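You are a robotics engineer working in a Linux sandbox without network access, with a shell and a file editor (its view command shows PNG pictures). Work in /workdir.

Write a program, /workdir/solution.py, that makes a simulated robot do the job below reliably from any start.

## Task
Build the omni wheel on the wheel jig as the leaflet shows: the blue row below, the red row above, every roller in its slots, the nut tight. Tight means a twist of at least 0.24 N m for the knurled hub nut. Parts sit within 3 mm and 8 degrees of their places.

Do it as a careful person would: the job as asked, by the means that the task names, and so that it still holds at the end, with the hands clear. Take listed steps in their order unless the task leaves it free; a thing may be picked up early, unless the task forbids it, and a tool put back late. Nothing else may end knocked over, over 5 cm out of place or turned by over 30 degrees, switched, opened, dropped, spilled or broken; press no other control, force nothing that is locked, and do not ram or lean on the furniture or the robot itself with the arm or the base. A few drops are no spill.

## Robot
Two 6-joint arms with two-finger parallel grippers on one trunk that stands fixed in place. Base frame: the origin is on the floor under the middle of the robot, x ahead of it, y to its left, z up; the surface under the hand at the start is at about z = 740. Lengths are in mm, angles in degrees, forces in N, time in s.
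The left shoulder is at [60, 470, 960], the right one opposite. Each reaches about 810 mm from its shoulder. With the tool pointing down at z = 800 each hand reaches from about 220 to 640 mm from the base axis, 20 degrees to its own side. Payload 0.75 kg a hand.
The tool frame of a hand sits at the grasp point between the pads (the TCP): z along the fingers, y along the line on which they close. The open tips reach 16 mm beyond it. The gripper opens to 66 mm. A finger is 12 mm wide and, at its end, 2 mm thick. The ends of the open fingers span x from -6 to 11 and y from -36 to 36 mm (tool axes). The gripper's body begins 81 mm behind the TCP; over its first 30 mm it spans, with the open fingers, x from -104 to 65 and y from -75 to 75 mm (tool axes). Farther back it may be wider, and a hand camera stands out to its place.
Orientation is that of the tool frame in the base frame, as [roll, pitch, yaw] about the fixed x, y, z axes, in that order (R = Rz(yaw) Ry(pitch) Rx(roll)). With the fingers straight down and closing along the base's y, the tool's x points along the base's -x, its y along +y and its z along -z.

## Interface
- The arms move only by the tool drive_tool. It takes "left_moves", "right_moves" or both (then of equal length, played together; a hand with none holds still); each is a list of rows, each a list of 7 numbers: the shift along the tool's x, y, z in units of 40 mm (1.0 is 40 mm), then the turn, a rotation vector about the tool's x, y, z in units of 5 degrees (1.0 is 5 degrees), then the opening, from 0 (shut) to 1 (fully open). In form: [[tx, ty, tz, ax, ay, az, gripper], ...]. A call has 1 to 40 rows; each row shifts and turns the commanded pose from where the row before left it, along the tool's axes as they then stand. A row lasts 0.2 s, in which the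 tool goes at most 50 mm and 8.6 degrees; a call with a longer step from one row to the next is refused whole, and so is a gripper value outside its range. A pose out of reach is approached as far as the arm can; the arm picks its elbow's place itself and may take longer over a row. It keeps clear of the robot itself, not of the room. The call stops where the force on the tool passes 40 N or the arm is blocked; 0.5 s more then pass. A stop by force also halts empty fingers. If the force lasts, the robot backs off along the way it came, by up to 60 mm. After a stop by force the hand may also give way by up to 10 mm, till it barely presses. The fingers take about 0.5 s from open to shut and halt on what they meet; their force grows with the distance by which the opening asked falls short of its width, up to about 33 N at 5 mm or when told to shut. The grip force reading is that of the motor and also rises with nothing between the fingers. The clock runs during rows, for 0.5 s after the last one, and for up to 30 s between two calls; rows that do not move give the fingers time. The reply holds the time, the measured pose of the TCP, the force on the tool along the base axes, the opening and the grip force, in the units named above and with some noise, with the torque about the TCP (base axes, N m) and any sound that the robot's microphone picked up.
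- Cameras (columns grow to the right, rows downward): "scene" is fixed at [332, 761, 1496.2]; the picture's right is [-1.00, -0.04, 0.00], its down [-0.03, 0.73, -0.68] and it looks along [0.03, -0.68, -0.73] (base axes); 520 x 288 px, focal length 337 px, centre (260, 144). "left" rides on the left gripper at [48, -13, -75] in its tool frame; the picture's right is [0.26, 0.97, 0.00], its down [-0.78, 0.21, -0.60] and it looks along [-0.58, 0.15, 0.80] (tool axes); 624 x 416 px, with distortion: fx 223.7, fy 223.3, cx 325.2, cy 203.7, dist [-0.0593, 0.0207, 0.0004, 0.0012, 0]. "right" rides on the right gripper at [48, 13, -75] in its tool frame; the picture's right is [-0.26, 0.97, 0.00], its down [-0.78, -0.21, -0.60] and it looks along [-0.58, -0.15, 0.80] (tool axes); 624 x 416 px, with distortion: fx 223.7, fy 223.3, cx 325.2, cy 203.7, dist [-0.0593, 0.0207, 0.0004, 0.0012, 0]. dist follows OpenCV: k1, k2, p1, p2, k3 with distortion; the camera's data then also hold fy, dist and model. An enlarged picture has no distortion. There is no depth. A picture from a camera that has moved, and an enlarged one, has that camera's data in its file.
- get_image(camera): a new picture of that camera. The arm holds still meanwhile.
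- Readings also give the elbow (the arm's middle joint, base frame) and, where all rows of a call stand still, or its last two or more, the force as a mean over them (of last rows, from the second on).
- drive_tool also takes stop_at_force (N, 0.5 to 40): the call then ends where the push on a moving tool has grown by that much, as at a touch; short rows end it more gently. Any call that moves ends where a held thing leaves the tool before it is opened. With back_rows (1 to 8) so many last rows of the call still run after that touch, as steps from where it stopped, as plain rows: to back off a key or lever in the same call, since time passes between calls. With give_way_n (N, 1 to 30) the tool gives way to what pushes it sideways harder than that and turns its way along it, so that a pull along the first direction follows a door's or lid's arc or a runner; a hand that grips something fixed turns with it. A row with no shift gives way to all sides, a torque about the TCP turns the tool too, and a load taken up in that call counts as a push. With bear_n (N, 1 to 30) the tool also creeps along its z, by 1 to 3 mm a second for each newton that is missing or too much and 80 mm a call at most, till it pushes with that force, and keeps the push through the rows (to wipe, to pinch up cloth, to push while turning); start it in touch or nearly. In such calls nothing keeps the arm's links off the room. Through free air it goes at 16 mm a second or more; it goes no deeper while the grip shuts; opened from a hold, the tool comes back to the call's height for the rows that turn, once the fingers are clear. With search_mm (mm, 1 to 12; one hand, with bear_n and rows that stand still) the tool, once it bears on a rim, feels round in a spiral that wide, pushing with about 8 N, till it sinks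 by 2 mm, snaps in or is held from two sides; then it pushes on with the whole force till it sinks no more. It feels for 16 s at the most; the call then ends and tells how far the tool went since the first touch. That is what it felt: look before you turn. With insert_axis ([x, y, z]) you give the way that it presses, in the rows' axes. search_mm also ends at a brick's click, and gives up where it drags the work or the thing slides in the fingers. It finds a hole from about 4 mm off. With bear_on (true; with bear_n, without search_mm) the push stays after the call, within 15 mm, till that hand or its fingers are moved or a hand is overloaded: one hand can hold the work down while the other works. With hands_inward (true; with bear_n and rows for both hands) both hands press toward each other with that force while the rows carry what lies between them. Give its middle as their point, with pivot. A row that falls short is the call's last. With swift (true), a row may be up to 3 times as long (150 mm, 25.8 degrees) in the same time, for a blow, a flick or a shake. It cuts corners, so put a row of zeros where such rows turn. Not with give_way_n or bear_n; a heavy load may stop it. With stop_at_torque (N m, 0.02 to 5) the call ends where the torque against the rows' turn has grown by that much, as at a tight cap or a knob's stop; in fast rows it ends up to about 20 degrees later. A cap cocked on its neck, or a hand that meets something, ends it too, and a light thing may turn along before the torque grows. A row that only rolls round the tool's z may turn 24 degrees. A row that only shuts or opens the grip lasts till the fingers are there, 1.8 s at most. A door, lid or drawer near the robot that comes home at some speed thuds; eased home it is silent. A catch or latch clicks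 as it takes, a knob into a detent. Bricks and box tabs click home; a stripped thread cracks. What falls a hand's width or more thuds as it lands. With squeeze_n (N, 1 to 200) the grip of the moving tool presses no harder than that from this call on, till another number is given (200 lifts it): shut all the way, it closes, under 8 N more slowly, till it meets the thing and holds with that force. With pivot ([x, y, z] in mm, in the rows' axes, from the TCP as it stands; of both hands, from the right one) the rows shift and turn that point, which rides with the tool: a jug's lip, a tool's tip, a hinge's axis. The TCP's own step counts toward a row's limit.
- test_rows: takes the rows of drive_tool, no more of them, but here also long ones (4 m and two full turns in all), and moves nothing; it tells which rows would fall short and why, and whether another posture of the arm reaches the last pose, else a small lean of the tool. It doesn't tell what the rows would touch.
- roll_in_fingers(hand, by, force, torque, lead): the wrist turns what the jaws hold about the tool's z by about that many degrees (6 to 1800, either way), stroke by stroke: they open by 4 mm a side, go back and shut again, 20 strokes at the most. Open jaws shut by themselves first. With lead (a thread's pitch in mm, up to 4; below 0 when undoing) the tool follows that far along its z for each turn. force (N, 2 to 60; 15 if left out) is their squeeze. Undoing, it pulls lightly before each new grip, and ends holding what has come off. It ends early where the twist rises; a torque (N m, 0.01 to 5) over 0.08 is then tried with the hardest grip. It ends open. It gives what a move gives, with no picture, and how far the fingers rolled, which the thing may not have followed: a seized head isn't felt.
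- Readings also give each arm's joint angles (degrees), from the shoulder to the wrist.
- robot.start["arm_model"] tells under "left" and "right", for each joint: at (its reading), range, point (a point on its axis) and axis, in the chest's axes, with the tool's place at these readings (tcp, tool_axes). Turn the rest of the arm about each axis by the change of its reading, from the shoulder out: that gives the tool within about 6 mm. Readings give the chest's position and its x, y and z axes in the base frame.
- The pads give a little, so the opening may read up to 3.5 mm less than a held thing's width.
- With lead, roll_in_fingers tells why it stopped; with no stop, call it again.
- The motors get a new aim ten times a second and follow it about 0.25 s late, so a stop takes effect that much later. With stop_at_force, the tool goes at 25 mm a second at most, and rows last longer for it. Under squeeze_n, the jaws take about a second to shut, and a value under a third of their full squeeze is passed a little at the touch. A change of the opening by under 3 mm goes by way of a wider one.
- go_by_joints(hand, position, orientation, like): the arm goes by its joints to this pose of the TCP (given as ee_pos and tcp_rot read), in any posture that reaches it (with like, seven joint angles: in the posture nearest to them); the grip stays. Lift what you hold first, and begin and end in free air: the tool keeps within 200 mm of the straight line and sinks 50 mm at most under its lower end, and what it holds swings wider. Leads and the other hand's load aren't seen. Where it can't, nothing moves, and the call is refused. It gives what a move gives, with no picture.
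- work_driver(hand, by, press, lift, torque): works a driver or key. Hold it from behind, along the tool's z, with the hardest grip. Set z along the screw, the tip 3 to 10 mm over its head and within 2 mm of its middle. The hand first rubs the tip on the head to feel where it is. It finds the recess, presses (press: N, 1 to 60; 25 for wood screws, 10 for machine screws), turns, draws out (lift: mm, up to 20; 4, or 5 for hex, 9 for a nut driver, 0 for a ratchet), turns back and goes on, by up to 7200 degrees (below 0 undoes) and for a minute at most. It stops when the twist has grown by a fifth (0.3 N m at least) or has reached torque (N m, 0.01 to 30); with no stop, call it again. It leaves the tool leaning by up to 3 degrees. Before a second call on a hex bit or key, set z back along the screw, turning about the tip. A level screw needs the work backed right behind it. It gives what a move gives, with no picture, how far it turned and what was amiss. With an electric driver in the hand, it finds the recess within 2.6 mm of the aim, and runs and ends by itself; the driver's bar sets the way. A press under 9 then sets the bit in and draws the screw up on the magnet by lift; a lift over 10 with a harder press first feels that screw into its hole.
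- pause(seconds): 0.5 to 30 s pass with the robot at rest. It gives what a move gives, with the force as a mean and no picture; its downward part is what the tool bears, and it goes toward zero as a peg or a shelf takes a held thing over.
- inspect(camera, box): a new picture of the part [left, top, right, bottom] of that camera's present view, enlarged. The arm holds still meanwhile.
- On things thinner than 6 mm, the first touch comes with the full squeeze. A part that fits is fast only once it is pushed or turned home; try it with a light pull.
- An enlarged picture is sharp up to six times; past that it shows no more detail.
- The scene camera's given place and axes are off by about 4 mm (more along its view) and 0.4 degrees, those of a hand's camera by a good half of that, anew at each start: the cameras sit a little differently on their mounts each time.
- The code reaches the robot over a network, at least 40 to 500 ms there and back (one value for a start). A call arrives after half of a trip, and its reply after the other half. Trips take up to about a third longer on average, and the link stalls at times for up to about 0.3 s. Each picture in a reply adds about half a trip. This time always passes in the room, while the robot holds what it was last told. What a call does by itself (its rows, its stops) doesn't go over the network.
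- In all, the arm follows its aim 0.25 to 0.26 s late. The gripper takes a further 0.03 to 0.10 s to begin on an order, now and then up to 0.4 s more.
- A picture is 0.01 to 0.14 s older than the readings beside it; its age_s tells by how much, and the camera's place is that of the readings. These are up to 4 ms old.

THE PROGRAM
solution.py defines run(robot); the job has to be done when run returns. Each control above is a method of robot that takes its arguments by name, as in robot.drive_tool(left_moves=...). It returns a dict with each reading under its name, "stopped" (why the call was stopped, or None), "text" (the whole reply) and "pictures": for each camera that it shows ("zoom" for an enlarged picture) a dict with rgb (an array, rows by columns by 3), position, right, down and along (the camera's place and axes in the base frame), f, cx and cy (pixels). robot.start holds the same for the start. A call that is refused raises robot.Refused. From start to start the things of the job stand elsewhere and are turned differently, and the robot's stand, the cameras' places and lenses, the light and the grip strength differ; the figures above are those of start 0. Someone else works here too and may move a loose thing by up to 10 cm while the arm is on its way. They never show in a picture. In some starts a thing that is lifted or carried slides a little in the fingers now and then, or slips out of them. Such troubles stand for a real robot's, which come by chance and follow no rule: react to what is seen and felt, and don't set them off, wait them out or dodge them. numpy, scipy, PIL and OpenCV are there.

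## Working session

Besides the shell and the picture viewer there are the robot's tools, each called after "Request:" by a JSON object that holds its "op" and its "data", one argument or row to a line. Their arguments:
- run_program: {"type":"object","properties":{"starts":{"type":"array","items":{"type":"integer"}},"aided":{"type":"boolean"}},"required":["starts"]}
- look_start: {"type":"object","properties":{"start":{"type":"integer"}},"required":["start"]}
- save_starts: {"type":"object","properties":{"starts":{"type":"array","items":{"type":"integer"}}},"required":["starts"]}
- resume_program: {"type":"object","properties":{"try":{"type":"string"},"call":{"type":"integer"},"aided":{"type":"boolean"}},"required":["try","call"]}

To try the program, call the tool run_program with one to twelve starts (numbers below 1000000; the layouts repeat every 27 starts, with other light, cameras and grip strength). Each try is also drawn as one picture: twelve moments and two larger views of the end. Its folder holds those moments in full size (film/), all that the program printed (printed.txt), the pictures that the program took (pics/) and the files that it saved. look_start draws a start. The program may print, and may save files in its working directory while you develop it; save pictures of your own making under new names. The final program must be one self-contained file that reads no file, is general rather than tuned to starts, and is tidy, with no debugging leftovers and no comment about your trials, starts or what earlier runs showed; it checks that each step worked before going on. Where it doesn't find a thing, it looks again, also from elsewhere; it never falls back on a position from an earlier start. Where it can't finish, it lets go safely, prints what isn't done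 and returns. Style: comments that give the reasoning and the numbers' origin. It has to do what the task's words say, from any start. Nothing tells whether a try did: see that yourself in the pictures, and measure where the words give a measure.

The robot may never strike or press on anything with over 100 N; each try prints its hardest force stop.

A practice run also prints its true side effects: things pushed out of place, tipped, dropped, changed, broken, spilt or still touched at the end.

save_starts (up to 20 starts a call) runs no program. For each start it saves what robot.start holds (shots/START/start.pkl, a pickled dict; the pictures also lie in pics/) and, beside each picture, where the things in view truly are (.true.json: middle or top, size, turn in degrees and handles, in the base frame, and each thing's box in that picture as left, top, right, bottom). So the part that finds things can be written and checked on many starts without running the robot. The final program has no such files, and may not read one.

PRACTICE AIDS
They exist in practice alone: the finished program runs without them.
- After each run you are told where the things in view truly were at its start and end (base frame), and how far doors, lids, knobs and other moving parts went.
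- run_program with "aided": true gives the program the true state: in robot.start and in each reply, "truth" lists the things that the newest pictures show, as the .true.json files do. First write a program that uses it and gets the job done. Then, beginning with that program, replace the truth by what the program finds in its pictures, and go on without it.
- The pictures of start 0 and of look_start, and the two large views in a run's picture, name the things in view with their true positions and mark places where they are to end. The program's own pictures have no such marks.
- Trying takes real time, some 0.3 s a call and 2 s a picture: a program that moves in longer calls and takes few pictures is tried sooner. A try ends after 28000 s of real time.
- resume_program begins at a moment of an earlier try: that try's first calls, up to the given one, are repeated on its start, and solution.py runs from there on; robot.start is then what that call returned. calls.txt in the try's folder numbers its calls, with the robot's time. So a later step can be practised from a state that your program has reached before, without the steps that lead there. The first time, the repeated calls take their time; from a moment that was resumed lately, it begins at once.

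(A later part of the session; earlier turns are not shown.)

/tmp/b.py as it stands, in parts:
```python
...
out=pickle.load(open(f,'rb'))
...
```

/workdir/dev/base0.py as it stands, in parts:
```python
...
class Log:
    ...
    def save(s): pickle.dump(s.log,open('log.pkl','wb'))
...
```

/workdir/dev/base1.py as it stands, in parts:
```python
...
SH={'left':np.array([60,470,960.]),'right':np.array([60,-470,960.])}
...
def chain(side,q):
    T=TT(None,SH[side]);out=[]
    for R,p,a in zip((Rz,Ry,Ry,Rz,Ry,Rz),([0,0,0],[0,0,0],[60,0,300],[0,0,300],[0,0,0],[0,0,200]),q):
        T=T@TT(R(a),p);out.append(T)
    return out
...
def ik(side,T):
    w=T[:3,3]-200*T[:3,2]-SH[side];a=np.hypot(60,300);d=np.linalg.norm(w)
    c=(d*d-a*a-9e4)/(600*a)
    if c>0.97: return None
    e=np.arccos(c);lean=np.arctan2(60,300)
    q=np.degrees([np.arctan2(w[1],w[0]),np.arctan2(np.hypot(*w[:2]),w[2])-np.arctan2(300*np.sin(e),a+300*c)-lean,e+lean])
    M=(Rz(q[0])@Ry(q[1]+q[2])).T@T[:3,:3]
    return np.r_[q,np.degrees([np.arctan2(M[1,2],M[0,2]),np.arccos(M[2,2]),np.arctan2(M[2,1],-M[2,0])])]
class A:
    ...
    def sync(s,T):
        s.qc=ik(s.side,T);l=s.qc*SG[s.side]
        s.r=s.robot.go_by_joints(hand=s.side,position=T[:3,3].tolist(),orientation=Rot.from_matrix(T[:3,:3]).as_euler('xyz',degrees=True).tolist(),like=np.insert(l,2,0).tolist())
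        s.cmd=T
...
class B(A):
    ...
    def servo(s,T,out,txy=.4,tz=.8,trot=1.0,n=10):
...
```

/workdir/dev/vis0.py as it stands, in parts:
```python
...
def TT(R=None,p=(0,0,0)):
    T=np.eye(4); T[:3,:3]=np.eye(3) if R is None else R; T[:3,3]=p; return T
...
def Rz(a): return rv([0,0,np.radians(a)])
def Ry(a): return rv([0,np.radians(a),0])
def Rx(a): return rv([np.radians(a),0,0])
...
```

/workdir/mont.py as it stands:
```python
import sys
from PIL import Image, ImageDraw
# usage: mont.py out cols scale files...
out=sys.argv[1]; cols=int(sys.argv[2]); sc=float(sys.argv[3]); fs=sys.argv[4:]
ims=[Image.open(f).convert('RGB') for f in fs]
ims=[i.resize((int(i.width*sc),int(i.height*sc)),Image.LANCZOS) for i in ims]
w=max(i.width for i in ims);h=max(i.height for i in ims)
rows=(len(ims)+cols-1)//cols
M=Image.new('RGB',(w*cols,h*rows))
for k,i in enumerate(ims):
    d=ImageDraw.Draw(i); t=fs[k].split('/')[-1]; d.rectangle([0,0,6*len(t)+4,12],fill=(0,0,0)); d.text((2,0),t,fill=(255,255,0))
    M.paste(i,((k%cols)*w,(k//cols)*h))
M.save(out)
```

View /workdir/start0/pics/000_left.png

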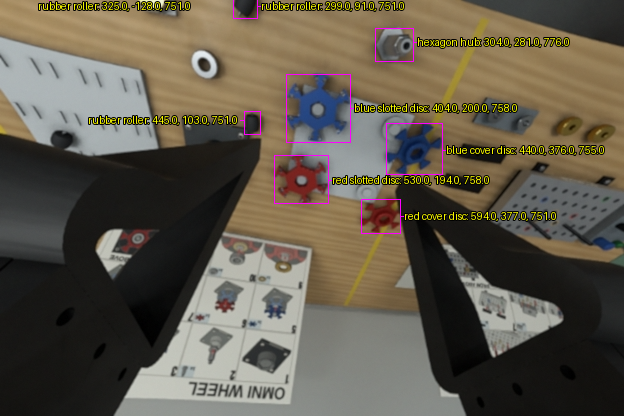

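View /workdir/start0/pics/000_scene.png

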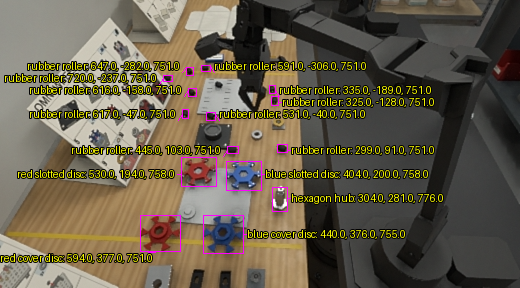

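```bash
cd /workdir && ls runs/006_start1/pics | head -80; cat start0/pics/000_scene.true.json 2>/dev/null | head -30; ls shots/1 shots/1/pics; cat shots/1/pics/*left*.true.json | head -c 2500
```

```text
000_left.json
000_left.png
000_right.json
000_right.png
000_scene.json
000_scene.png
005_zoom.json
005_zoom.png
006_zoom.json
006_zoom.png
009_zoom.json
009_zoom.png
011_zoom.json
011_zoom.png
014_zoom.json
014_zoom.png
015_zoom.json
015_zoom.png
019_zoom.json
019_zoom.png
020_zoom.json
020_zoom.png
024_zoom.json
024_zoom.png
025_zoom.json
025_zoom.png
029_zoom.json
029_zoom.png
030_zoom.json
030_zoom.png
034_zoom.json
034_zoom.png
035_zoom.json
035_zoom.png
039_zoom.json
039_zoom.png
040_zoom.json
040_zoom.png
043_zoom.json
043_zoom.png
044_zoom.json
044_zoom.png
048_zoom.json
048_zoom.png
049_zoom.json
049_zoom.png
053_zoom.json
053_zoom.png
054_zoom.json
054_zoom.png
058_zoom.json
058_zoom.png
059_zoom.json
059_zoom.png
062_zoom.json
062_zoom.png
063_zoom.json
063_zoom.png
067_zoom.json
067_zoom.png
068_zoom.json
068_zoom.png
072_zoom.json
072_zoom.png
073_zoom.json
073_zoom.png
076_zoom.json
076_zoom.png
077_zoom.json
077_zoom.png
081_zoom.json
081_zoom.png
082_zoom.json
082_zoom.png
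083_zoom.json
083_zoom.png
084_zoom.json
084_zoom.png
085_zoom.json
085_zoom.png
shots/1:
pics
start.pkl

shots/1/pics:
000_left.json
000_left.png
000_left.true.json
000_right.json
000_right.png
000_right.true.json
000_scene.json
000_scene.png
000_scene.true.json
{"time_s": 0.0, "things": [{"name": "hexagon hub", "centre": [289.0, 6.0, 776.0], "size": [36.0, 42.0, 72.0], "yaw": -33.0, "tilt": 0, "foot_top_z": [740.0, 812.0], "box": [265, 17, 301, 57]}, {"name": "blue slotted disc", "centre": [419.0, 289.0, 758.0], "size": [92.0, 96.0, 10.0], "yaw": -82.0, "tilt": 0, "foot_top_z": [753.0, 763.0], "box": [417, 155, 474, 204]}, {"name": "blue cover disc", "centre": [445.0, 470.0, 754.0], "size": [92.0, 96.0, 15.0], "yaw": -84.0, "tilt": 8, "foot_top_z": [738.0, 771.0], "box": [492, 195, 547, 235]}, {"name": "rubber roller", "centre": [299.0, 230.0, 751.0], "size": [22.0, 35.0, 22.0], "yaw": 46.0, "tilt": 0, "foot_top_z": [740.0, 762.0], "box": [433, 85, 461, 108]}, {"name": "rubber roller", "centre": [473.0, -194.0, 751.0], "size": [22.0, 35.0, 22.0], "yaw": -96.0, "tilt": 0, "foot_top_z": [740.0, 762.0], "box": [132, 131, 150, 147]}, {"name": "rubber roller", "centre": [620.0, -73.0, 751.0], "size": [22.0, 35.0, 22.0], "yaw": 111.0, "tilt": 0, "foot_top_z": [740.0, 762.0], "box": [212, 220, 226, 235]}, {"name": "rubber roller", "centre": [440.0, 196.0, 751.0], "size": [22.0, 35.0, 22.0], "yaw": -47.0, "tilt": 0, "foot_top_z": [740.0, 762.0], "box": [376, 170, 391, 188]}, {"name": "rubber roller", "centre": [608.0, 158.0, 751.0], "size": [22.0, 35.0, 22.0], "yaw": 44.0, "tilt": 0, "foot_top_z": [740.0, 762.0], "box": [327, 240, 342, 253]}, {"name": "rubber roller", "centre": [654.0, -238.0, 751.0], "size": [22.0, 35.0, 22.0], "yaw": -8.0, "tilt": 0, "foot_top_z": [740.0, 762.0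]}, {"name": "red slotted disc", "centre": [545.0, 289.0, 758.0], "size": [92.0, 96.0, 10.0], "yaw": -71.0, "tilt": 0, "foot_top_z": [753.0, 763.0], "box": [384, 225, 400, 255]}, {"name": "red cover disc", "centre": [612.0, 479.0, 748.0], "size": [92.0, 96.0, 15.0], "yaw": 131.0, "tilt": 0, "foot_top_z": [740.0, 755.0], "box": [447, 266, 474, 285]}, {"name": "rubber roller", "centre": [516.0, 8.0, 759.0], "size": [22.0, 35.0, 22.0], "yaw": -90.0, "tilt": 0, "foot_top_z": [748.0, 770.0], "box": [257, 187, 271, 204]}, {"name": "rubber roller", "centre": [407.0, 39.0, 759.0], "size": [22.0, 35.0, 22.0], "yaw": -179.0, "tilt": 0, "foot_top_z": [748.0, 770.0], "box": [281, 130, 305, 146]}, {"name": "rubber roller", "centre": [492.0, 99.0, 761.0], "size": [22.0, 35.0, 22.0], "yaw": 109.0, "tilt": 0, "foot_top_z": [750.0, 772.0], "box": [312, 186, 326, 205]}, {"name": "rubber roller", "centre": [612.0, 91.0, 751.0], "size": [22.0, 35.0, 22.0], "yaw": -1
```

```bash
cd /workdir && python3 mont.py /tmp/m1.png 4 0.6 $(ls runs/006_start1/pics/0{05,06,09,11,14,15,19,20,24,25,29,30,34,35,39,40}_zoom.png) && python3 mont.py /tmp/m2.png 4 0.6 $(ls runs/006_start1/pics/0{43,44,48,49,53,54,58,59,62,63,67,68,72,73,76,77}_zoom.png); python3 -c "
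from PIL import Image
print(Image.open('/workdir/runs/006_start1/pics/005_zoom.png').size)"
```

```text
(624, 414)
```

View /tmp/m1.png

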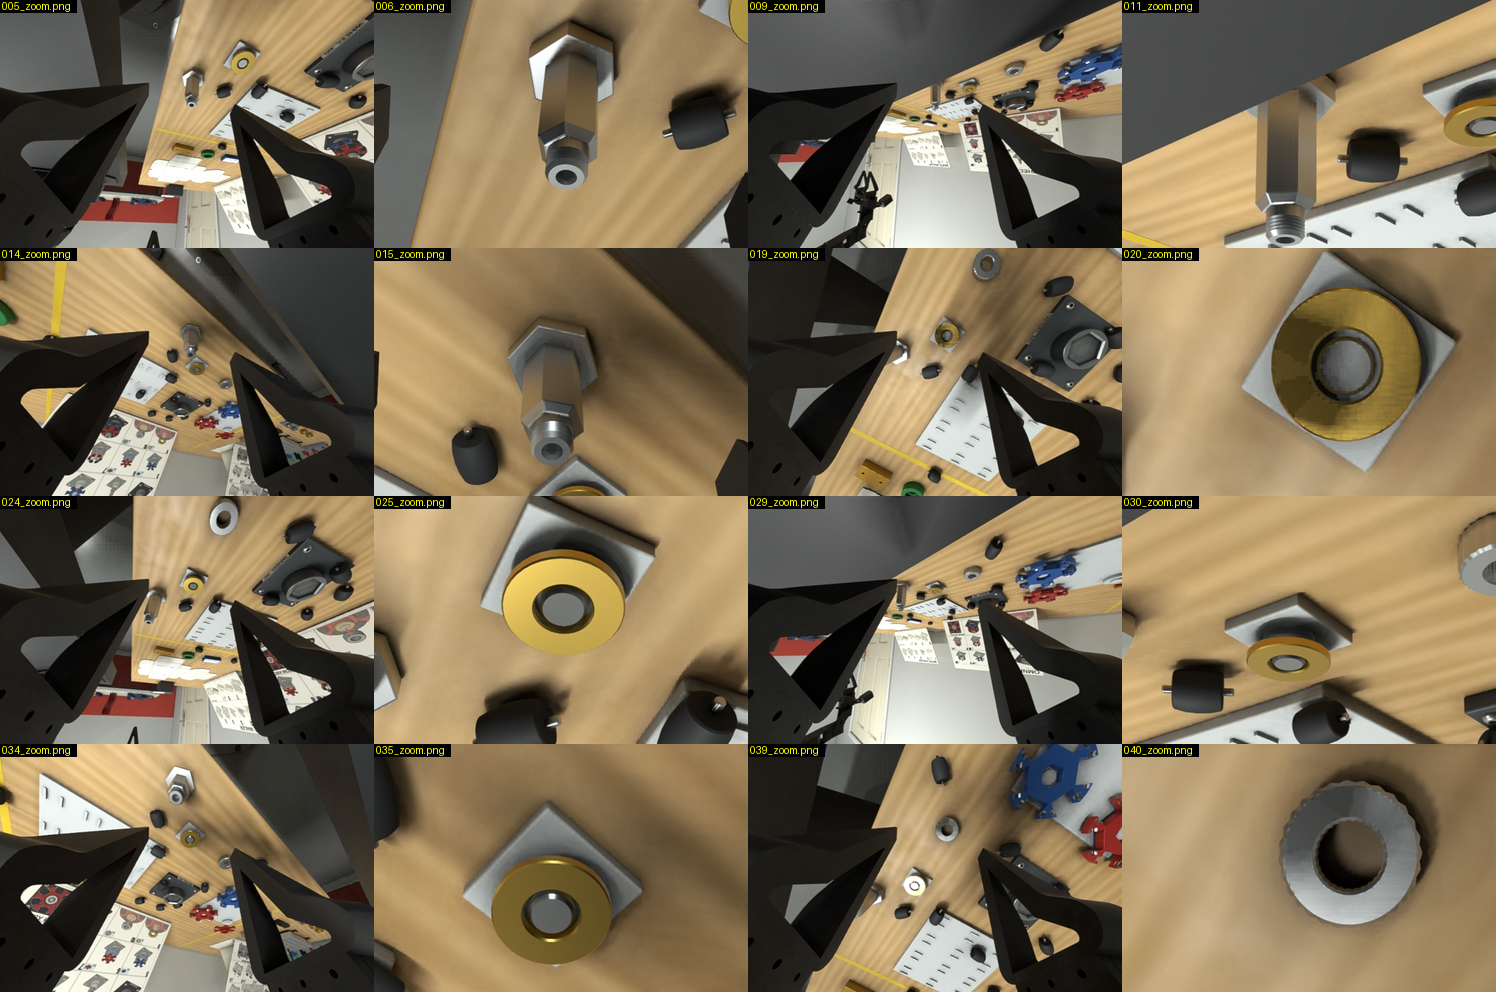

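View /tmp/m2.png

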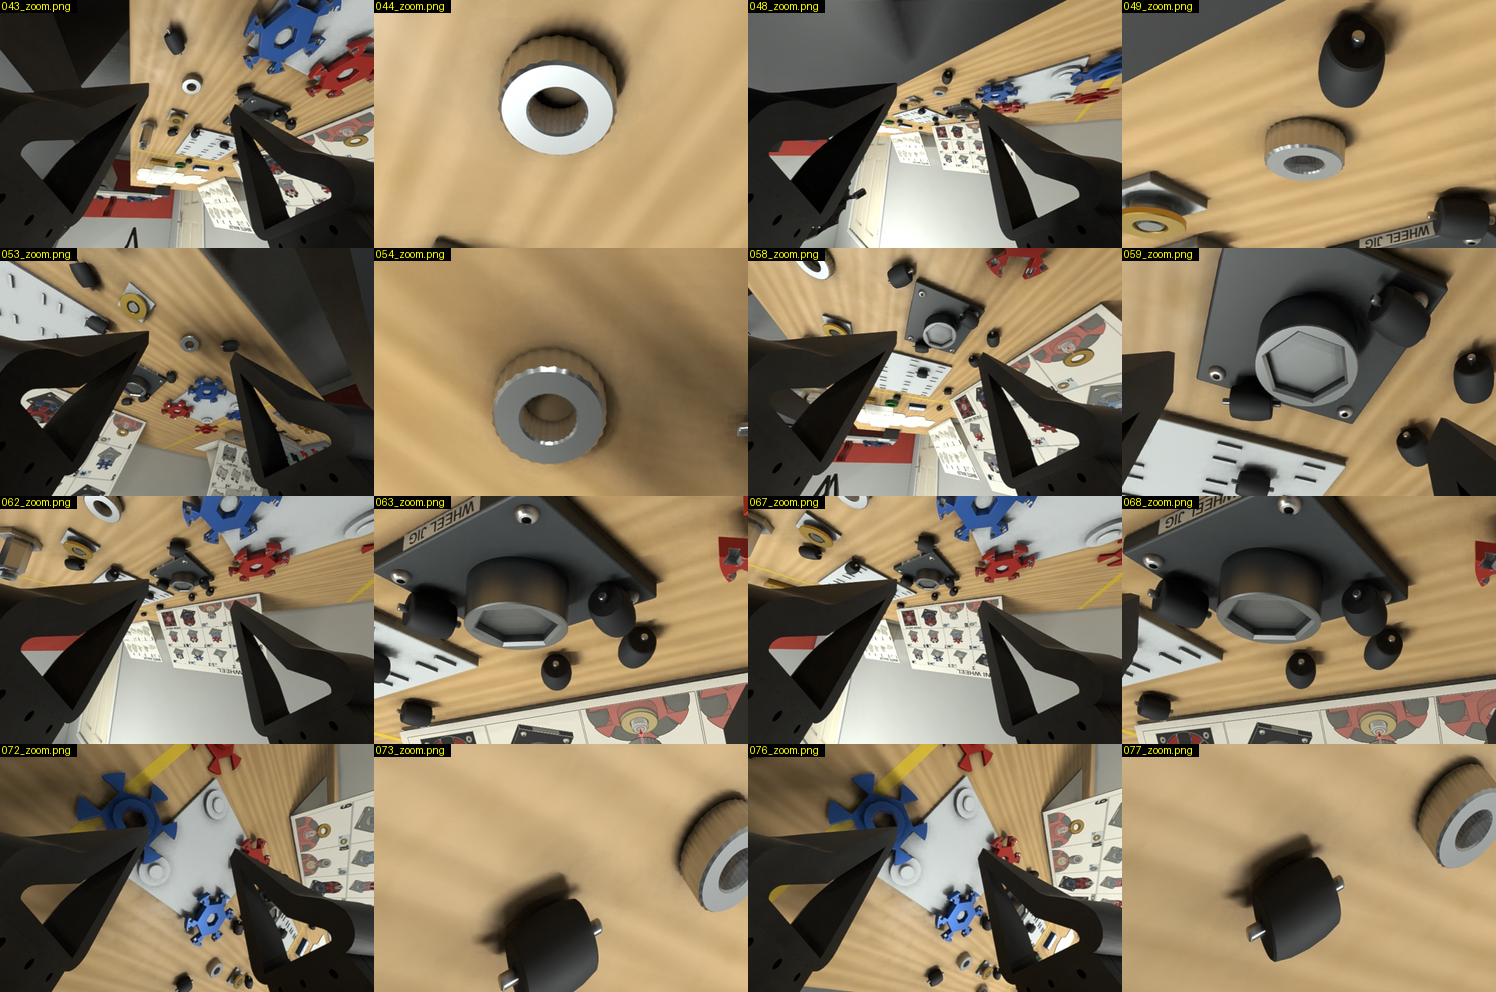

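```bash
cd /workdir && ls runs/003_start1/pics runs/004_start1/pics runs/008_start1/pics | grep png | tr '\n' ' '; cat dev/cal3.py; cat /tmp/b.py; python3 - <<'E'
import json,glob
for s in range(20):
    D={}
    for f in glob.glob(f'/workdir/shots/{s}/pics/*.true.json'):
        for t in json.load(open(f))['things']:
            D[(t['name'],tuple(t['centre']))]=t
    if s<20:
        print(s,[(k[0][:10],[int(x) for x in k[1]],t.get('tilt')) for k,t in D.items() if 'roller' not in k[0]])
        for k,t in D.items():
            if any(w in k[0] for w in('nut','washer','board','jig')): print('    ',t)
E
```

```text
000_left.png 000_right.png 000_scene.png 001_zoom.png 002_zoom.png 003_zoom.png 004_zoom.png 005_zoom.png 006_zoom.png 007_zoom.png 008_zoom.png 009_zoom.png 010_zoom.png 011_zoom.png 000_left.png 000_right.png 000_scene.png 071_left.png 072_zoom.png 076_left.png 077_zoom.png 078_zoom.png 082_left.png 083_zoom.png 084_zoom.png 000_left.png 000_right.png 000_scene.png 266_zoom.png 267_zoom.png 268_zoom.png 271_zoom.png 272_zoom.png 273_zoom.png 277_zoom.png 278_zoom.png 279_zoom.png 282_zoom.png 283_zoom.png 284_zoom.png 288_zoom.png 289_zoom.png 290_zoom.png 291_zoom.png 295_zoom.png 296_zoom.png 297_zoom.png 298_zoom.png 303_zoom.png 304_zoom.png 305_zoom.png 306_zoom.png 310_zoom.png 311_zoom.png 312_zoom.png 313_zoom.png import sys,pickle,time
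sys.path.insert(0,'dev')
from vis0 import *
np.set_printoptions(precision=2,suppress=True,linewidth=170)
ALL=pickle.load(open('dev/cal_all.pkl','rb'))
D=np.pi/180
def sk(v): return np.array([[0,-v[2],v[1]],[v[2],0,-v[0]],[-v[1],v[0],0]])
def cols(o):
    C=o['cam'];p=C[:3,3];R=C[:3,:3];ax,pt=o['ax'],o['pt']
    J=np.vstack([np.cross(ax,p-pt).T,ax.T])*D
    com=ap(o['T'],[-10,0,-120])
    g=np.array([0,0,-1.])
    tau=np.array([ax[i]@np.cross(com-pt[i],g) for i in range(6)])*1.0
    fo=(pt[2]+pt[4])/2; up=(pt[1]+pt[2])/2
    tau[1]+=0.7*ax[1]@np.cross(fo-pt[1],g)+0.8*ax[1]@np.cross(up-pt[1],g);tau[2]+=0.7*ax[2]@np.cross(fo-pt[2],g)
    tau*=0.00981;o['tau']=tau
    w=np.r_[o['read']['left_wrist_force'],np.array(o['read']['left_ft_torque'])*1000]; tm=o['J'].T@w/1000
    return dict(off=(J,3),mount=(np.vstack([R,0*R]),2),mrot=(np.vstack([0*R,R])*D,.3),
      base=(np.c_[np.eye(6)[:,:2]],0.6),bz=(np.eye(6)[:,2:3],3),
      btilt=(np.vstack([-sk(p-pt[1]),np.eye(3)])[:,:2]*D,1),
      sag=((J*tau)[:,1:],1),back=(J*o['dir'],.3),gsign=((J*np.tanh(tau/0.03))[:,3:],.5),mot=(J*tm,.5),
      links=(np.vstack([np.c_[(pt[2]-pt[1])/306,(pt[4]-pt[2])/300],np.zeros((3,2))]),2))
for use in (['off','mount','mrot','base'],['off','mount','mrot','base','sag'],['off','mount','mrot','base','sag','gsign','back'],['off','mount','mrot','base','sag','gsign','back','bz','btilt','links'],['off','mount','mrot','base','sag','gsign','mot']):
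  print('==',use)
  for st,(start,out) in ALL.items():
    A=[];b=[];raw=[]
    for o in out:
        c=cols(o);M=np.hstack([c[k][0] for k in use]);sig=np.concatenate([[c[k][1]]*c[k][0].shape[1] for k in use])
        e=np.r_[o['C'][:3,3]-o['cam'][:3,3],lg(o['C'][:3,:3]@o['cam'][:3,:3].T)]
        B=np.kron(np.eye(2),o['C'][:3,:3]);cov=B@np.linalg.inv(o['H'])@B.T+np.diag([.15]*3+[.03*D]*3)**2
        W=np.linalg.cholesky(np.linalg.inv(cov)).T
        A.append(W@M);b.append(W@e);raw.append((M,e,o['T'][:3,3]-o['cam'][:3,3]))
    A=np.vstack(A+[np.diag(1/sig)]);b=np.concatenate(b+[0*sig])
    x=np.linalg.lstsq(A,b,rcond=None)[0]
    r=np.array([np.r_[(e-M@x)[:3]+np.cross((e-M@x)[3:],d),(e-M@x)[3:]/D] for M,e,d in raw])
    i=0;s=''
    for k in use: n=c[k][0].shape[1];s+=f' {k}{x[i:i+n]}';i+=n
    print(st,'chi %.2f'%np.sqrt(np.mean((A@x-b)**2)),'res@tcp',r.std(0),s)
import pickle,glob,sys
sys.path.insert(0,'dev')
from base1 import *
np.set_printoptions(precision=2,suppress=True,linewidth=190,floatmode='fixed',sign=' ')
f=sorted(glob.glob('runs/*/out.pkl'))[-1]
out=pickle.load(open(f,'rb'))
for a,b in zip(out[::2],out[1::2]):
    print(' | '.join(' '.join('%.1f/%.1f'%(np.hypot(*e[:2]),e[2]) for e in o[1:]) for o in (a,b)))
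log=pickle.load(open(f.replace('out','log'),'rb'));rec=[]
for n,kw,r in log:
    if n=='go_by_joints' and kw['hand']=='left': T=TT(Rot.from_euler('xyz',kw['orientation'],degrees=True).as_matrix(),kw['position'])
    if n=='drive_tool' and 'left_moves' in kw:
        for row in np.array(kw['left_moves']): T=T@TT(rv(np.radians(row[3:6]*5)),row[:3]*40)
        rec.append((ik('left',T),qread(r,'left')))
qc,q=np.array(rec).transpose(1,0,2);pickle.dump((qc,q),open('/tmp/qq.pkl','wb'))
dq=np.diff(q,axis=0);d=(qc-q)[1:];small=np.abs(dq).max(1)<8
for j in range(6):
    print(j,*[np.percentile(d[small&(s*dq[:,j]>0.12),j],[10,25,50,75,90]) for s in (1,-1)])
0 [('hexagon hu', [304, 281, 776], 0), ('blue slott', [404, 200, 758], 0), ('blue cover', [440, 376, 755], 9), ('red slotte', [530, 194, 758], 0), ('red cover ', [594, 377, 751], 4)]
1 [('hexagon hu', [289, 6, 776], 0), ('blue slott', [419, 289, 758], 0), ('blue cover', [445, 470, 754], 8), ('red slotte', [545, 289, 758], 0), ('red cover ', [612, 479, 748], 0)]
2 [('hexagon hu', [374, 177, 776], 0), ('blue slott', [389, 277, 758], 0), ('blue cover', [344, 453, 754], 8), ('red slotte', [515, 287, 758], 0), ('red cover ', [581, 445, 748], 0)]
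3 [('hexagon hu', [359, -133, 776], 0), ('blue slott', [436, 205, 758], 0), ('blue cover', [331, 323, 748], 0), ('red slotte', [561, 191, 758], 0), ('red cover ', [502, 381, 751], 4)]
4 [('hexagon hu', [362, 180, 776], 0), ('blue slott', [446, 76, 758], 0), ('blue cover', [414, 292, 748], 0), ('red slotte', [572, 73, 758], 0), ('red cover ', [596, 260, 754], 8)]
5 [('hexagon hu', [297, 145, 776], 0), ('blue slott', [423, 87, 758], 0), ('blue cover', [345, 268, 748], 0), ('red slotte', [549, 91, 758], 0), ('red cover ', [583, 276, 751], 4)]
6 [('hexagon hu', [396, 37, 776], 0), ('blue slott', [406, 132, 758], 0), ('blue cover', [370, 326, 751], 4), ('red slotte', [532, 136, 758], 0), ('red cover ', [562, 310, 755], 9)]
7 [('hexagon hu', [350, 124, 776], 0), ('blue slott', [467, 232, 758], 0), ('blue cover', [438, 438, 748], 0), ('red slotte', [593, 232, 758], 0), ('red cover ', [593, 358, 760], 0)]
8 [('hexagon hu', [464, 41, 776], 0), ('blue slott', [483, 245, 758], 0), ('blue cover', [406, 382, 754], 8), ('red slotte', [608, 258, 758], 0), ('red cover ', [639, 423, 754], 8)]
9 [('hexagon hu', [311, 88, 776], 0), ('blue slott', [426, 209, 758], 0), ('blue cover', [442, 394, 754], 8), ('red slotte', [552, 217, 758], 0), ('red cover ', [593, 370, 754], 8)]
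10 [('hexagon hu', [337, 35, 776], 0), ('blue slott', [417, 282, 758], 0), ('blue cover', [386, 444, 755], 9), ('red slotte', [543, 282, 758], 0), ('red cover ', [627, 425, 748], 0)]
11 [('hexagon hu', [290, 32, 776], 0), ('blue slott', [422, 169, 758], 0), ('blue cover', [370, 359, 751], 4), ('red slotte', [548, 174, 758], 0), ('red cover ', [529, 370, 751], 4)]
12 [('hexagon hu', [314, 180, 776], 0), ('blue slott', [442, 169, 758], 0), ('blue cover', [357, 360, 748], 0), ('red slotte', [567, 183, 758], 0), ('red cover ', [597, 384, 748], 0)]
13 [('hexagon hu', [300, 244, 776], 0), ('blue slott', [417, 182, 758], 0), ('blue cover', [405, 374, 751], 4), ('red slotte', [543, 182, 758], 0), ('red cover ', [560, 396, 748], 0)]
14 [('hexagon hu', [347, 226, 776], 0), ('blue slott', [405, 319, 758], 0), ('blue cover', [374, 478, 756], 11), ('red slotte', [531, 328, 758], 0), ('red cover ', [515, 526, 751], 4)]
15 [('hexagon hu', [353, 166, 776], 0), ('blue slott', [417, 282, 758], 0), ('blue cover', [372, 467, 751], 4), ('red slotte', [543, 282, 758], 0), ('red cover ', [631, 438, 748], 0)]
16 [('hexagon hu', [386, 233, 776], 0), ('blue slott', [364, 404, 758], 0), ('blue cover', [452, 543, 755], 9), ('red slotte', [482, 360, 758], 0), ('red cover ', [595, 490, 751], 4)]
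17 [('hexagon hu', [347, 326, 776], 0), ('blue slott', [461, 246, 758], 0), ('blue cover', [472, 372, 760], 0), ('red slotte', [587, 236, 758], 0), ('red cover ', [641, 436, 748], 0)]
18 [('hexagon hu', [315, 169, 776], 0), ('blue slott', [443, 266, 758], 0), ('blue cover', [371, 391, 755], 9), ('red slotte', [568, 280, 758], 0), ('red cover ', [580, 484, 748], 0)]
19 [('hexagon hu', [355, 164, 776], 0), ('blue slott', [402, 282, 758], 0), ('blue cover', [372, 453, 755], 9), ('red slotte', [528, 275, 758], 0), ('red cover ', [526, 499, 748], 0)]
```

```bash
cd /workdir && python3 mont.py /tmp/m1.png 4 0.62 $(ls runs/003_start1/pics/0*_zoom.png) runs/004_start1/pics/077_zoom.png runs/004_start1/pics/078_zoom.png runs/004_start1/pics/083_zoom.png runs/004_start1/pics/084_zoom.png runs/004_start1/pics/072_zoom.png
```

```text
(no output)
```

View /tmp/m1.png

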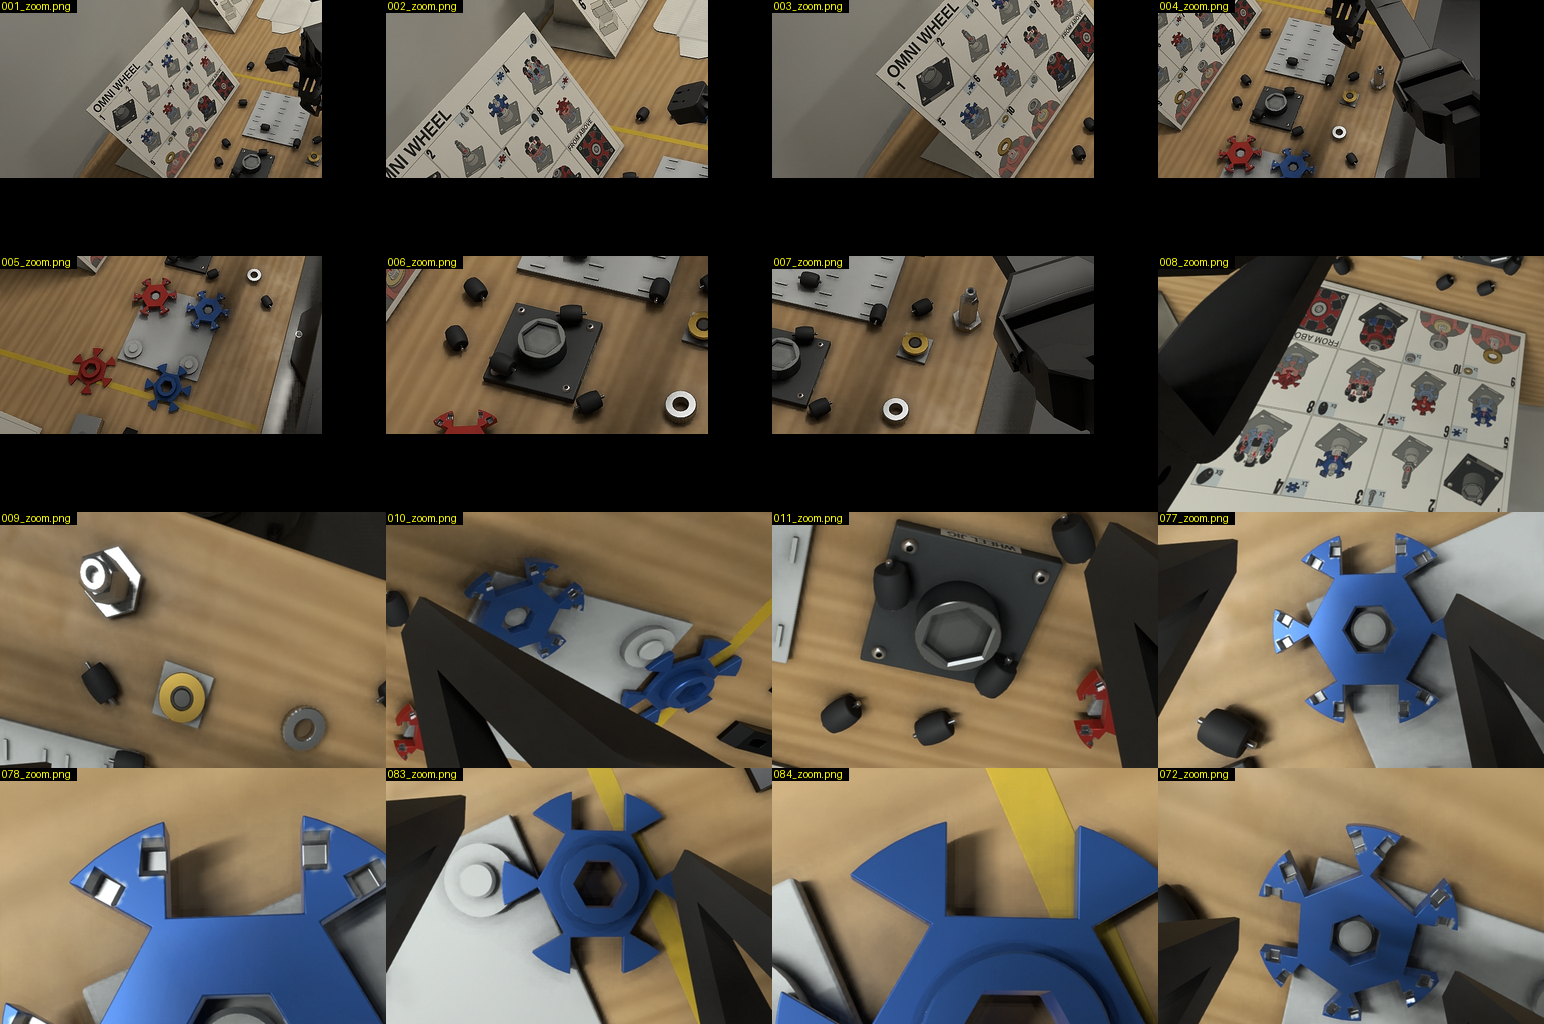

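```bash
cd /workdir && cat > solution.py <<'E'
import sys,os; sys.path.insert(0,'/workdir/dev')
from base1 import *
V=int(os.getcwd().split('start')[-1])//27
class C(B):
    def width(s,q):
        r=np.hypot(*(chain(s.side,q)[4][:2,3]-SH[s.side][:2]))
        return np.array([.08,1.1*r/550,.25,.03,.03,.03])
    def step(s,qs,**kw):
        q=qs[-1];w=np.array([0,0,0,0,0,1.2])
        ex=[[],[q+w,q],[q+3*w,q-3*w,q],[q,q,q]][V]
        B.step(s,list(qs)+ex,**kw)
def run(robot):
    robot=Log(robot)
    L=C(robot,'left');R=B(robot,'right');out=[]
    R.sync(TT(Ry(180),[330,-450,1000]))
    L.sync(TT(Rz(-40)@Ry(160),[450,150,930]))
    rng=np.random.default_rng(0)
    for i in range(16):
        while True:
            T=TT(Rz(-40)@Rx(rng.uniform(-20,20))@Ry(180-rng.uniform(0,35))@Rz(rng.uniform(-90,90)),[rng.uniform(400,560),rng.uniform(0,200),850])
            if ik('left',T) is not None and ik('left',TT(None,[0,0,40])@T) is not None and ik('left',T)[4]>25: break
        q=ik('left',TT(None,[0,0,40])@T)+L.qc-L.q()-L.u
        n=int(np.ceil(max(np.abs(q-L.qc)[:3].sum()/4,np.abs(q-L.qc).sum()/8,1)));L.step(list(np.linspace(L.qc,q,n+1)[1:])+[q])
        for dz,t in((12,1.0),(0,.4)):
            o=[];L.servo(TT(None,[0,0,dz])@T,o,t,2*t,n=7);out.append(o)
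    pickle.dump(out,open('out.pkl','wb'))
    robot.save()
E
sed -i 's/^f=sorted.*/f=sys.argv[1]/' /tmp/b.py
```

```text
(no output)
```

Request:
{"op": "run_program", "data": {
  "starts": [1,28,55,82]
}}

```text
start 1: the program ran to its end; ended at 249 s after 171 calls; force stops 0; side effects: none; picture: runs/011_start1/film.png
truly, at the start (base frame, mm): hexagon hub middle [289.0, 6.0, 776.0], turned -33.0 degrees; blue slotted disc middle [419.0, 289.0, 758.0], turned -82.0 degrees; blue cover disc middle [445.0, 470.0, 754.0], turned -84.0 degrees; rubber roller middle [299.0, 230.0, 751.0], turned 46.0 degrees; rubber roller middle [473.0, -194.0, 751.0], turned -96.0 degrees; rubber roller middle [620.0, -73.0, 751.0], turned 111.0 degrees; rubber roller middle [440.0, 196.0, 751.0], turned -47.0 degrees; rubber roller middle [608.0, 158.0, 751.0], turned 44.0 degrees; rubber roller middle [654.0, -238.0, 751.0], turned -8.0 degrees; red slotted disc middle [545.0, 289.0, 758.0], turned -71.0 degrees; red cover disc middle [612.0, 479.0, 748.0], turned 131.0 degrees; rubber roller middle [516.0, 8.0, 759.0], turned -90.0 degrees; rubber roller middle [407.0, 39.0, 759.0], turned -179.0 degrees; rubber roller middle [492.0, 99.0, 761.0], turned 109.0 degrees; rubber roller middle [612.0, 91.0, 751.0], turned -126.0 degrees; rubber roller middle [543.0, 181.0, 761.0], turned 76.0 degrees
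truly, at the end (base frame, mm): hexagon hub middle [289.0, 6.0, 776.0], turned -33.0 degrees; blue slotted disc middle [419.0, 289.0, 758.0], turned -82.0 degrees; blue cover disc middle [445.0, 470.0, 754.0], turned -84.0 degrees; rubber roller middle [299.0, 230.0, 751.0], turned 46.0 degrees; rubber roller middle [473.0, -194.0, 751.0], turned -96.0 degrees; rubber roller middle [620.0, -73.0, 751.0], turned 111.0 degrees; rubber roller middle [440.0, 196.0, 751.0], turned -47.0 degrees; rubber roller middle [608.0, 158.0, 751.0], turned 44.0 degrees; red slotted disc middle [545.0, 289.0, 758.0], turned -71.0 degrees; red cover disc middle [612.0, 479.0, 748.0], turned 131.0 degrees; rubber roller middle [516.0, 8.0, 759.0], turned -90.0 degrees; rubber roller middle [407.0, 39.0, 759.0], turned -179.0 degrees; rubber roller middle [492.0, 99.0, 761.0], turned 109.0 degrees; rubber roller middle [612.0, 91.0, 751.0], turned -126.0 degrees; rubber roller middle [543.0, 181.0, 761.0], turned 76.0 degrees; rubber roller middle [353.0, 6.0, 751.0], turned 136.0 degrees

start 28: the program ran to its end; ended at 292 s after 155 calls; force stops 0; side effects: none; picture: runs/011_start28/film.png
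truly, at the start (base frame, mm): hexagon hub middle [289.0, 6.0, 776.0], turned -33.0 degrees; blue slotted disc middle [419.0, 289.0, 758.0], turned -82.0 degrees; blue cover disc middle [445.0, 470.0, 754.0], turned -84.0 degrees; rubber roller middle [299.0, 230.0, 751.0], turned 46.0 degrees; rubber roller middle [473.0, -194.0, 751.0], turned -96.0 degrees; rubber roller middle [620.0, -73.0, 751.0], turned 111.0 degrees; rubber roller middle [440.0, 195.0, 751.0], turned -47.0 degrees; rubber roller middle [608.0, 158.0, 751.0], turned 44.0 degrees; rubber roller middle [654.0, -238.0, 751.0], turned -8.0 degrees; red slotted disc middle [545.0, 289.0, 758.0], turned -71.0 degrees; red cover disc middle [612.0, 479.0, 748.0], turned 131.0 degrees; rubber roller middle [516.0, 8.0, 759.0], turned -90.0 degrees; rubber roller middle [407.0, 39.0, 759.0], turned -179.0 degrees; rubber roller middle [492.0, 99.0, 761.0], turned 109.0 degrees; rubber roller middle [612.0, 90.0, 751.0], turned -126.0 degrees; rubber roller middle [543.0, 181.0, 761.0], turned 76.0 degrees
truly, at the end (base frame, mm): hexagon hub middle [289.0, 6.0, 776.0], turned -33.0 degrees; blue slotted disc middle [419.0, 289.0, 758.0], turned -82.0 degrees; blue cover disc middle [445.0, 470.0, 754.0], turned -84.0 degrees; rubber roller middle [299.0, 230.0, 751.0], turned 46.0 degrees; rubber roller middle [473.0, -194.0, 751.0], turned -96.0 degrees; rubber roller middle [440.0, 195.0, 751.0], turned -47.0 degrees; rubber roller middle [608.0, 158.0, 751.0], turned 44.0 degrees; red slotted disc middle [545.0, 289.0, 758.0], turned -71.0 degrees; red cover disc middle [612.0, 479.0, 748.0], turned 131.0 degrees; rubber roller middle [516.0, 8.0, 759.0], turned -90.0 degrees; rubber roller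 middle [407.0, 39.0, 759.0], turned -179.0 degrees; rubber roller middle [492.0, 99.0, 761.0], turned 109.0 degrees; rubber roller middle [612.0, 90.0, 751.0], turned -126.0 degrees; rubber roller middle [543.0, 181.0, 761.0], turned 76.0 degrees; rubber roller middle [353.0, 6.0, 751.0], turned 136.0 degrees; brass hub washer middle [346.0, 70.0, 756.0], turned -93.0 degrees

start 55: the program ran to its end; ended at 319 s after 149 calls; force stops 0; side effects: none; picture: runs/011_start55/film.png
truly, at the start (base frame, mm): hexagon hub middle [289.0, 6.0, 776.0], turned -33.0 degrees; blue slotted disc middle [419.0, 289.0, 758.0], turned -82.0 degrees; blue cover disc middle [445.0, 470.0, 754.0], turned -84.0 degrees; rubber roller middle [299.0, 230.0, 751.0], turned 46.0 degrees; rubber roller middle [473.0, -194.0, 751.0], turned -96.0 degrees; rubber roller middle [620.0, -73.0, 751.0], turned 111.0 degrees; rubber roller middle [440.0, 195.0, 751.0], turned -47.0 degrees; rubber roller middle [608.0, 158.0, 751.0], turned 44.0 degrees; rubber roller middle [654.0, -238.0, 751.0], turned -8.0 degrees; red slotted disc middle [545.0, 289.0, 758.0], turned -71.0 degrees; red cover disc middle [612.0, 479.0, 748.0], turned 131.0 degrees; rubber roller middle [516.0, 8.0, 759.0], turned -90.0 degrees; rubber roller middle [407.0, 39.0, 759.0], turned -179.0 degrees; rubber roller middle [492.0, 99.0, 761.0], turned 109.0 degrees; rubber roller middle [612.0, 90.0, 751.0], turned -126.0 degrees; rubber roller middle [543.0, 181.0, 761.0], turned 76.0 degrees
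truly, at the end (base frame, mm): hexagon hub middle [289.0, 6.0, 776.0], turned -33.0 degrees; blue slotted disc middle [419.0, 289.0, 758.0], turned -82.0 degrees; blue cover disc middle [445.0, 470.0, 754.0], turned -84.0 degrees; rubber roller middle [299.0, 230.0, 751.0], turned 46.0 degrees; rubber roller middle [473.0, -194.0, 751.0], turned -96.0 degrees; rubber roller middle [620.0, -73.0, 751.0], turned 111.0 degrees; rubber roller middle [440.0, 195.0, 751.0], turned -47.0 degrees; rubber roller middle [608.0, 158.0, 751.0], turned 44.0 degrees; red slotted disc middle [545.0, 289.0, 758.0], turned -71.0 degrees; red cover disc middle [612.0, 479.0, 748.0], turned 131.0 degrees; rubber roller middle [516.0, 8.0, 759.0], turned -90.0 degrees; rubber roller middle [407.0, 39.0, 759.0], turned -179.0 degrees; rubber roller middle [492.0, 99.0, 761.0], turned 109.0 degrees; rubber roller middle [612.0, 90.0, 751.0], turned -126.0 degrees; rubber roller middle [543.0, 181.0, 761.0], turned 76.0 degrees; rubber roller middle [353.0, 6.0, 751.0], turned 136.0 degrees

start 82: the program ran to its end; ended at 296 s after 142 calls; force stops 0; side effects: none; picture: runs/011_start82/film.png
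truly, at the start (base frame, mm): hexagon hub middle [289.0, 6.0, 776.0], turned -33.0 degrees; blue slotted disc middle [419.0, 289.0, 758.0], turned -82.0 degrees; blue cover disc middle [445.0, 470.0, 754.0], turned -84.0 degrees; rubber roller middle [299.0, 230.0, 751.0], turned 46.0 degrees; rubber roller middle [473.0, -194.0, 751.0], turned -96.0 degrees; rubber roller middle [620.0, -73.0, 751.0], turned 111.0 degrees; rubber roller middle [440.0, 195.0, 751.0], turned -47.0 degrees; rubber roller middle [608.0, 158.0, 751.0], turned 44.0 degrees; rubber roller middle [654.0, -238.0, 751.0], turned -8.0 degrees; red slotted disc middle [545.0, 289.0, 758.0], turned -71.0 degrees; red cover disc middle [612.0, 479.0, 748.0], turned 131.0 degrees; rubber roller middle [516.0, 8.0, 759.0], turned -90.0 degrees; rubber roller middle [407.0, 39.0, 759.0], turned -179.0 degrees; rubber roller middle [492.0, 99.0, 761.0], turned 109.0 degrees; rubber roller middle [612.0, 90.0, 751.0], turned -126.0 degrees; rubber roller middle [543.0, 181.0, 761.0], turned 76.0 degrees
truly, at the end (base frame, mm): hexagon hub middle [289.0, 6.0, 776.0], turned -33.0 degrees; blue slotted disc middle [419.0, 289.0, 758.0], turned -82.0 degrees; blue cover disc middle [445.0, 470.0, 754.0], turned -84.0 degrees; rubber roller middle [299.0, 230.0, 751.0], turned 46.0 degrees; rubber roller middle [620.0, -73.0, 751.0], turned 111.0 degrees; rubber roller middle [440.0, 195.0, 751.0], turned -47.0 degrees; rubber roller middle [608.0, 158.0, 751.0], turned 44.0 degrees; rubber roller middle [654.0, -238.0, 751.0], turned -8.0 degrees; red slotted disc middle [545.0, 289.0, 758.0], turned -71.0 degrees; red cover disc middle [612.0, 479.0, 748.0], turned 131.0 degrees; rubber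 roller middle [516.0, 8.0, 759.0], turned -90.0 degrees; rubber roller middle [407.0, 39.0, 759.0], turned -179.0 degrees; rubber roller middle [492.0, 99.0, 761.0], turned 109.0 degrees; rubber roller middle [612.0, 90.0, 751.0], turned -126.0 degrees; rubber roller middle [543.0, 181.0, 761.0], turned 76.0 degrees; rubber roller middle [353.0, 6.0, 751.0], turned 136.0 degrees
```

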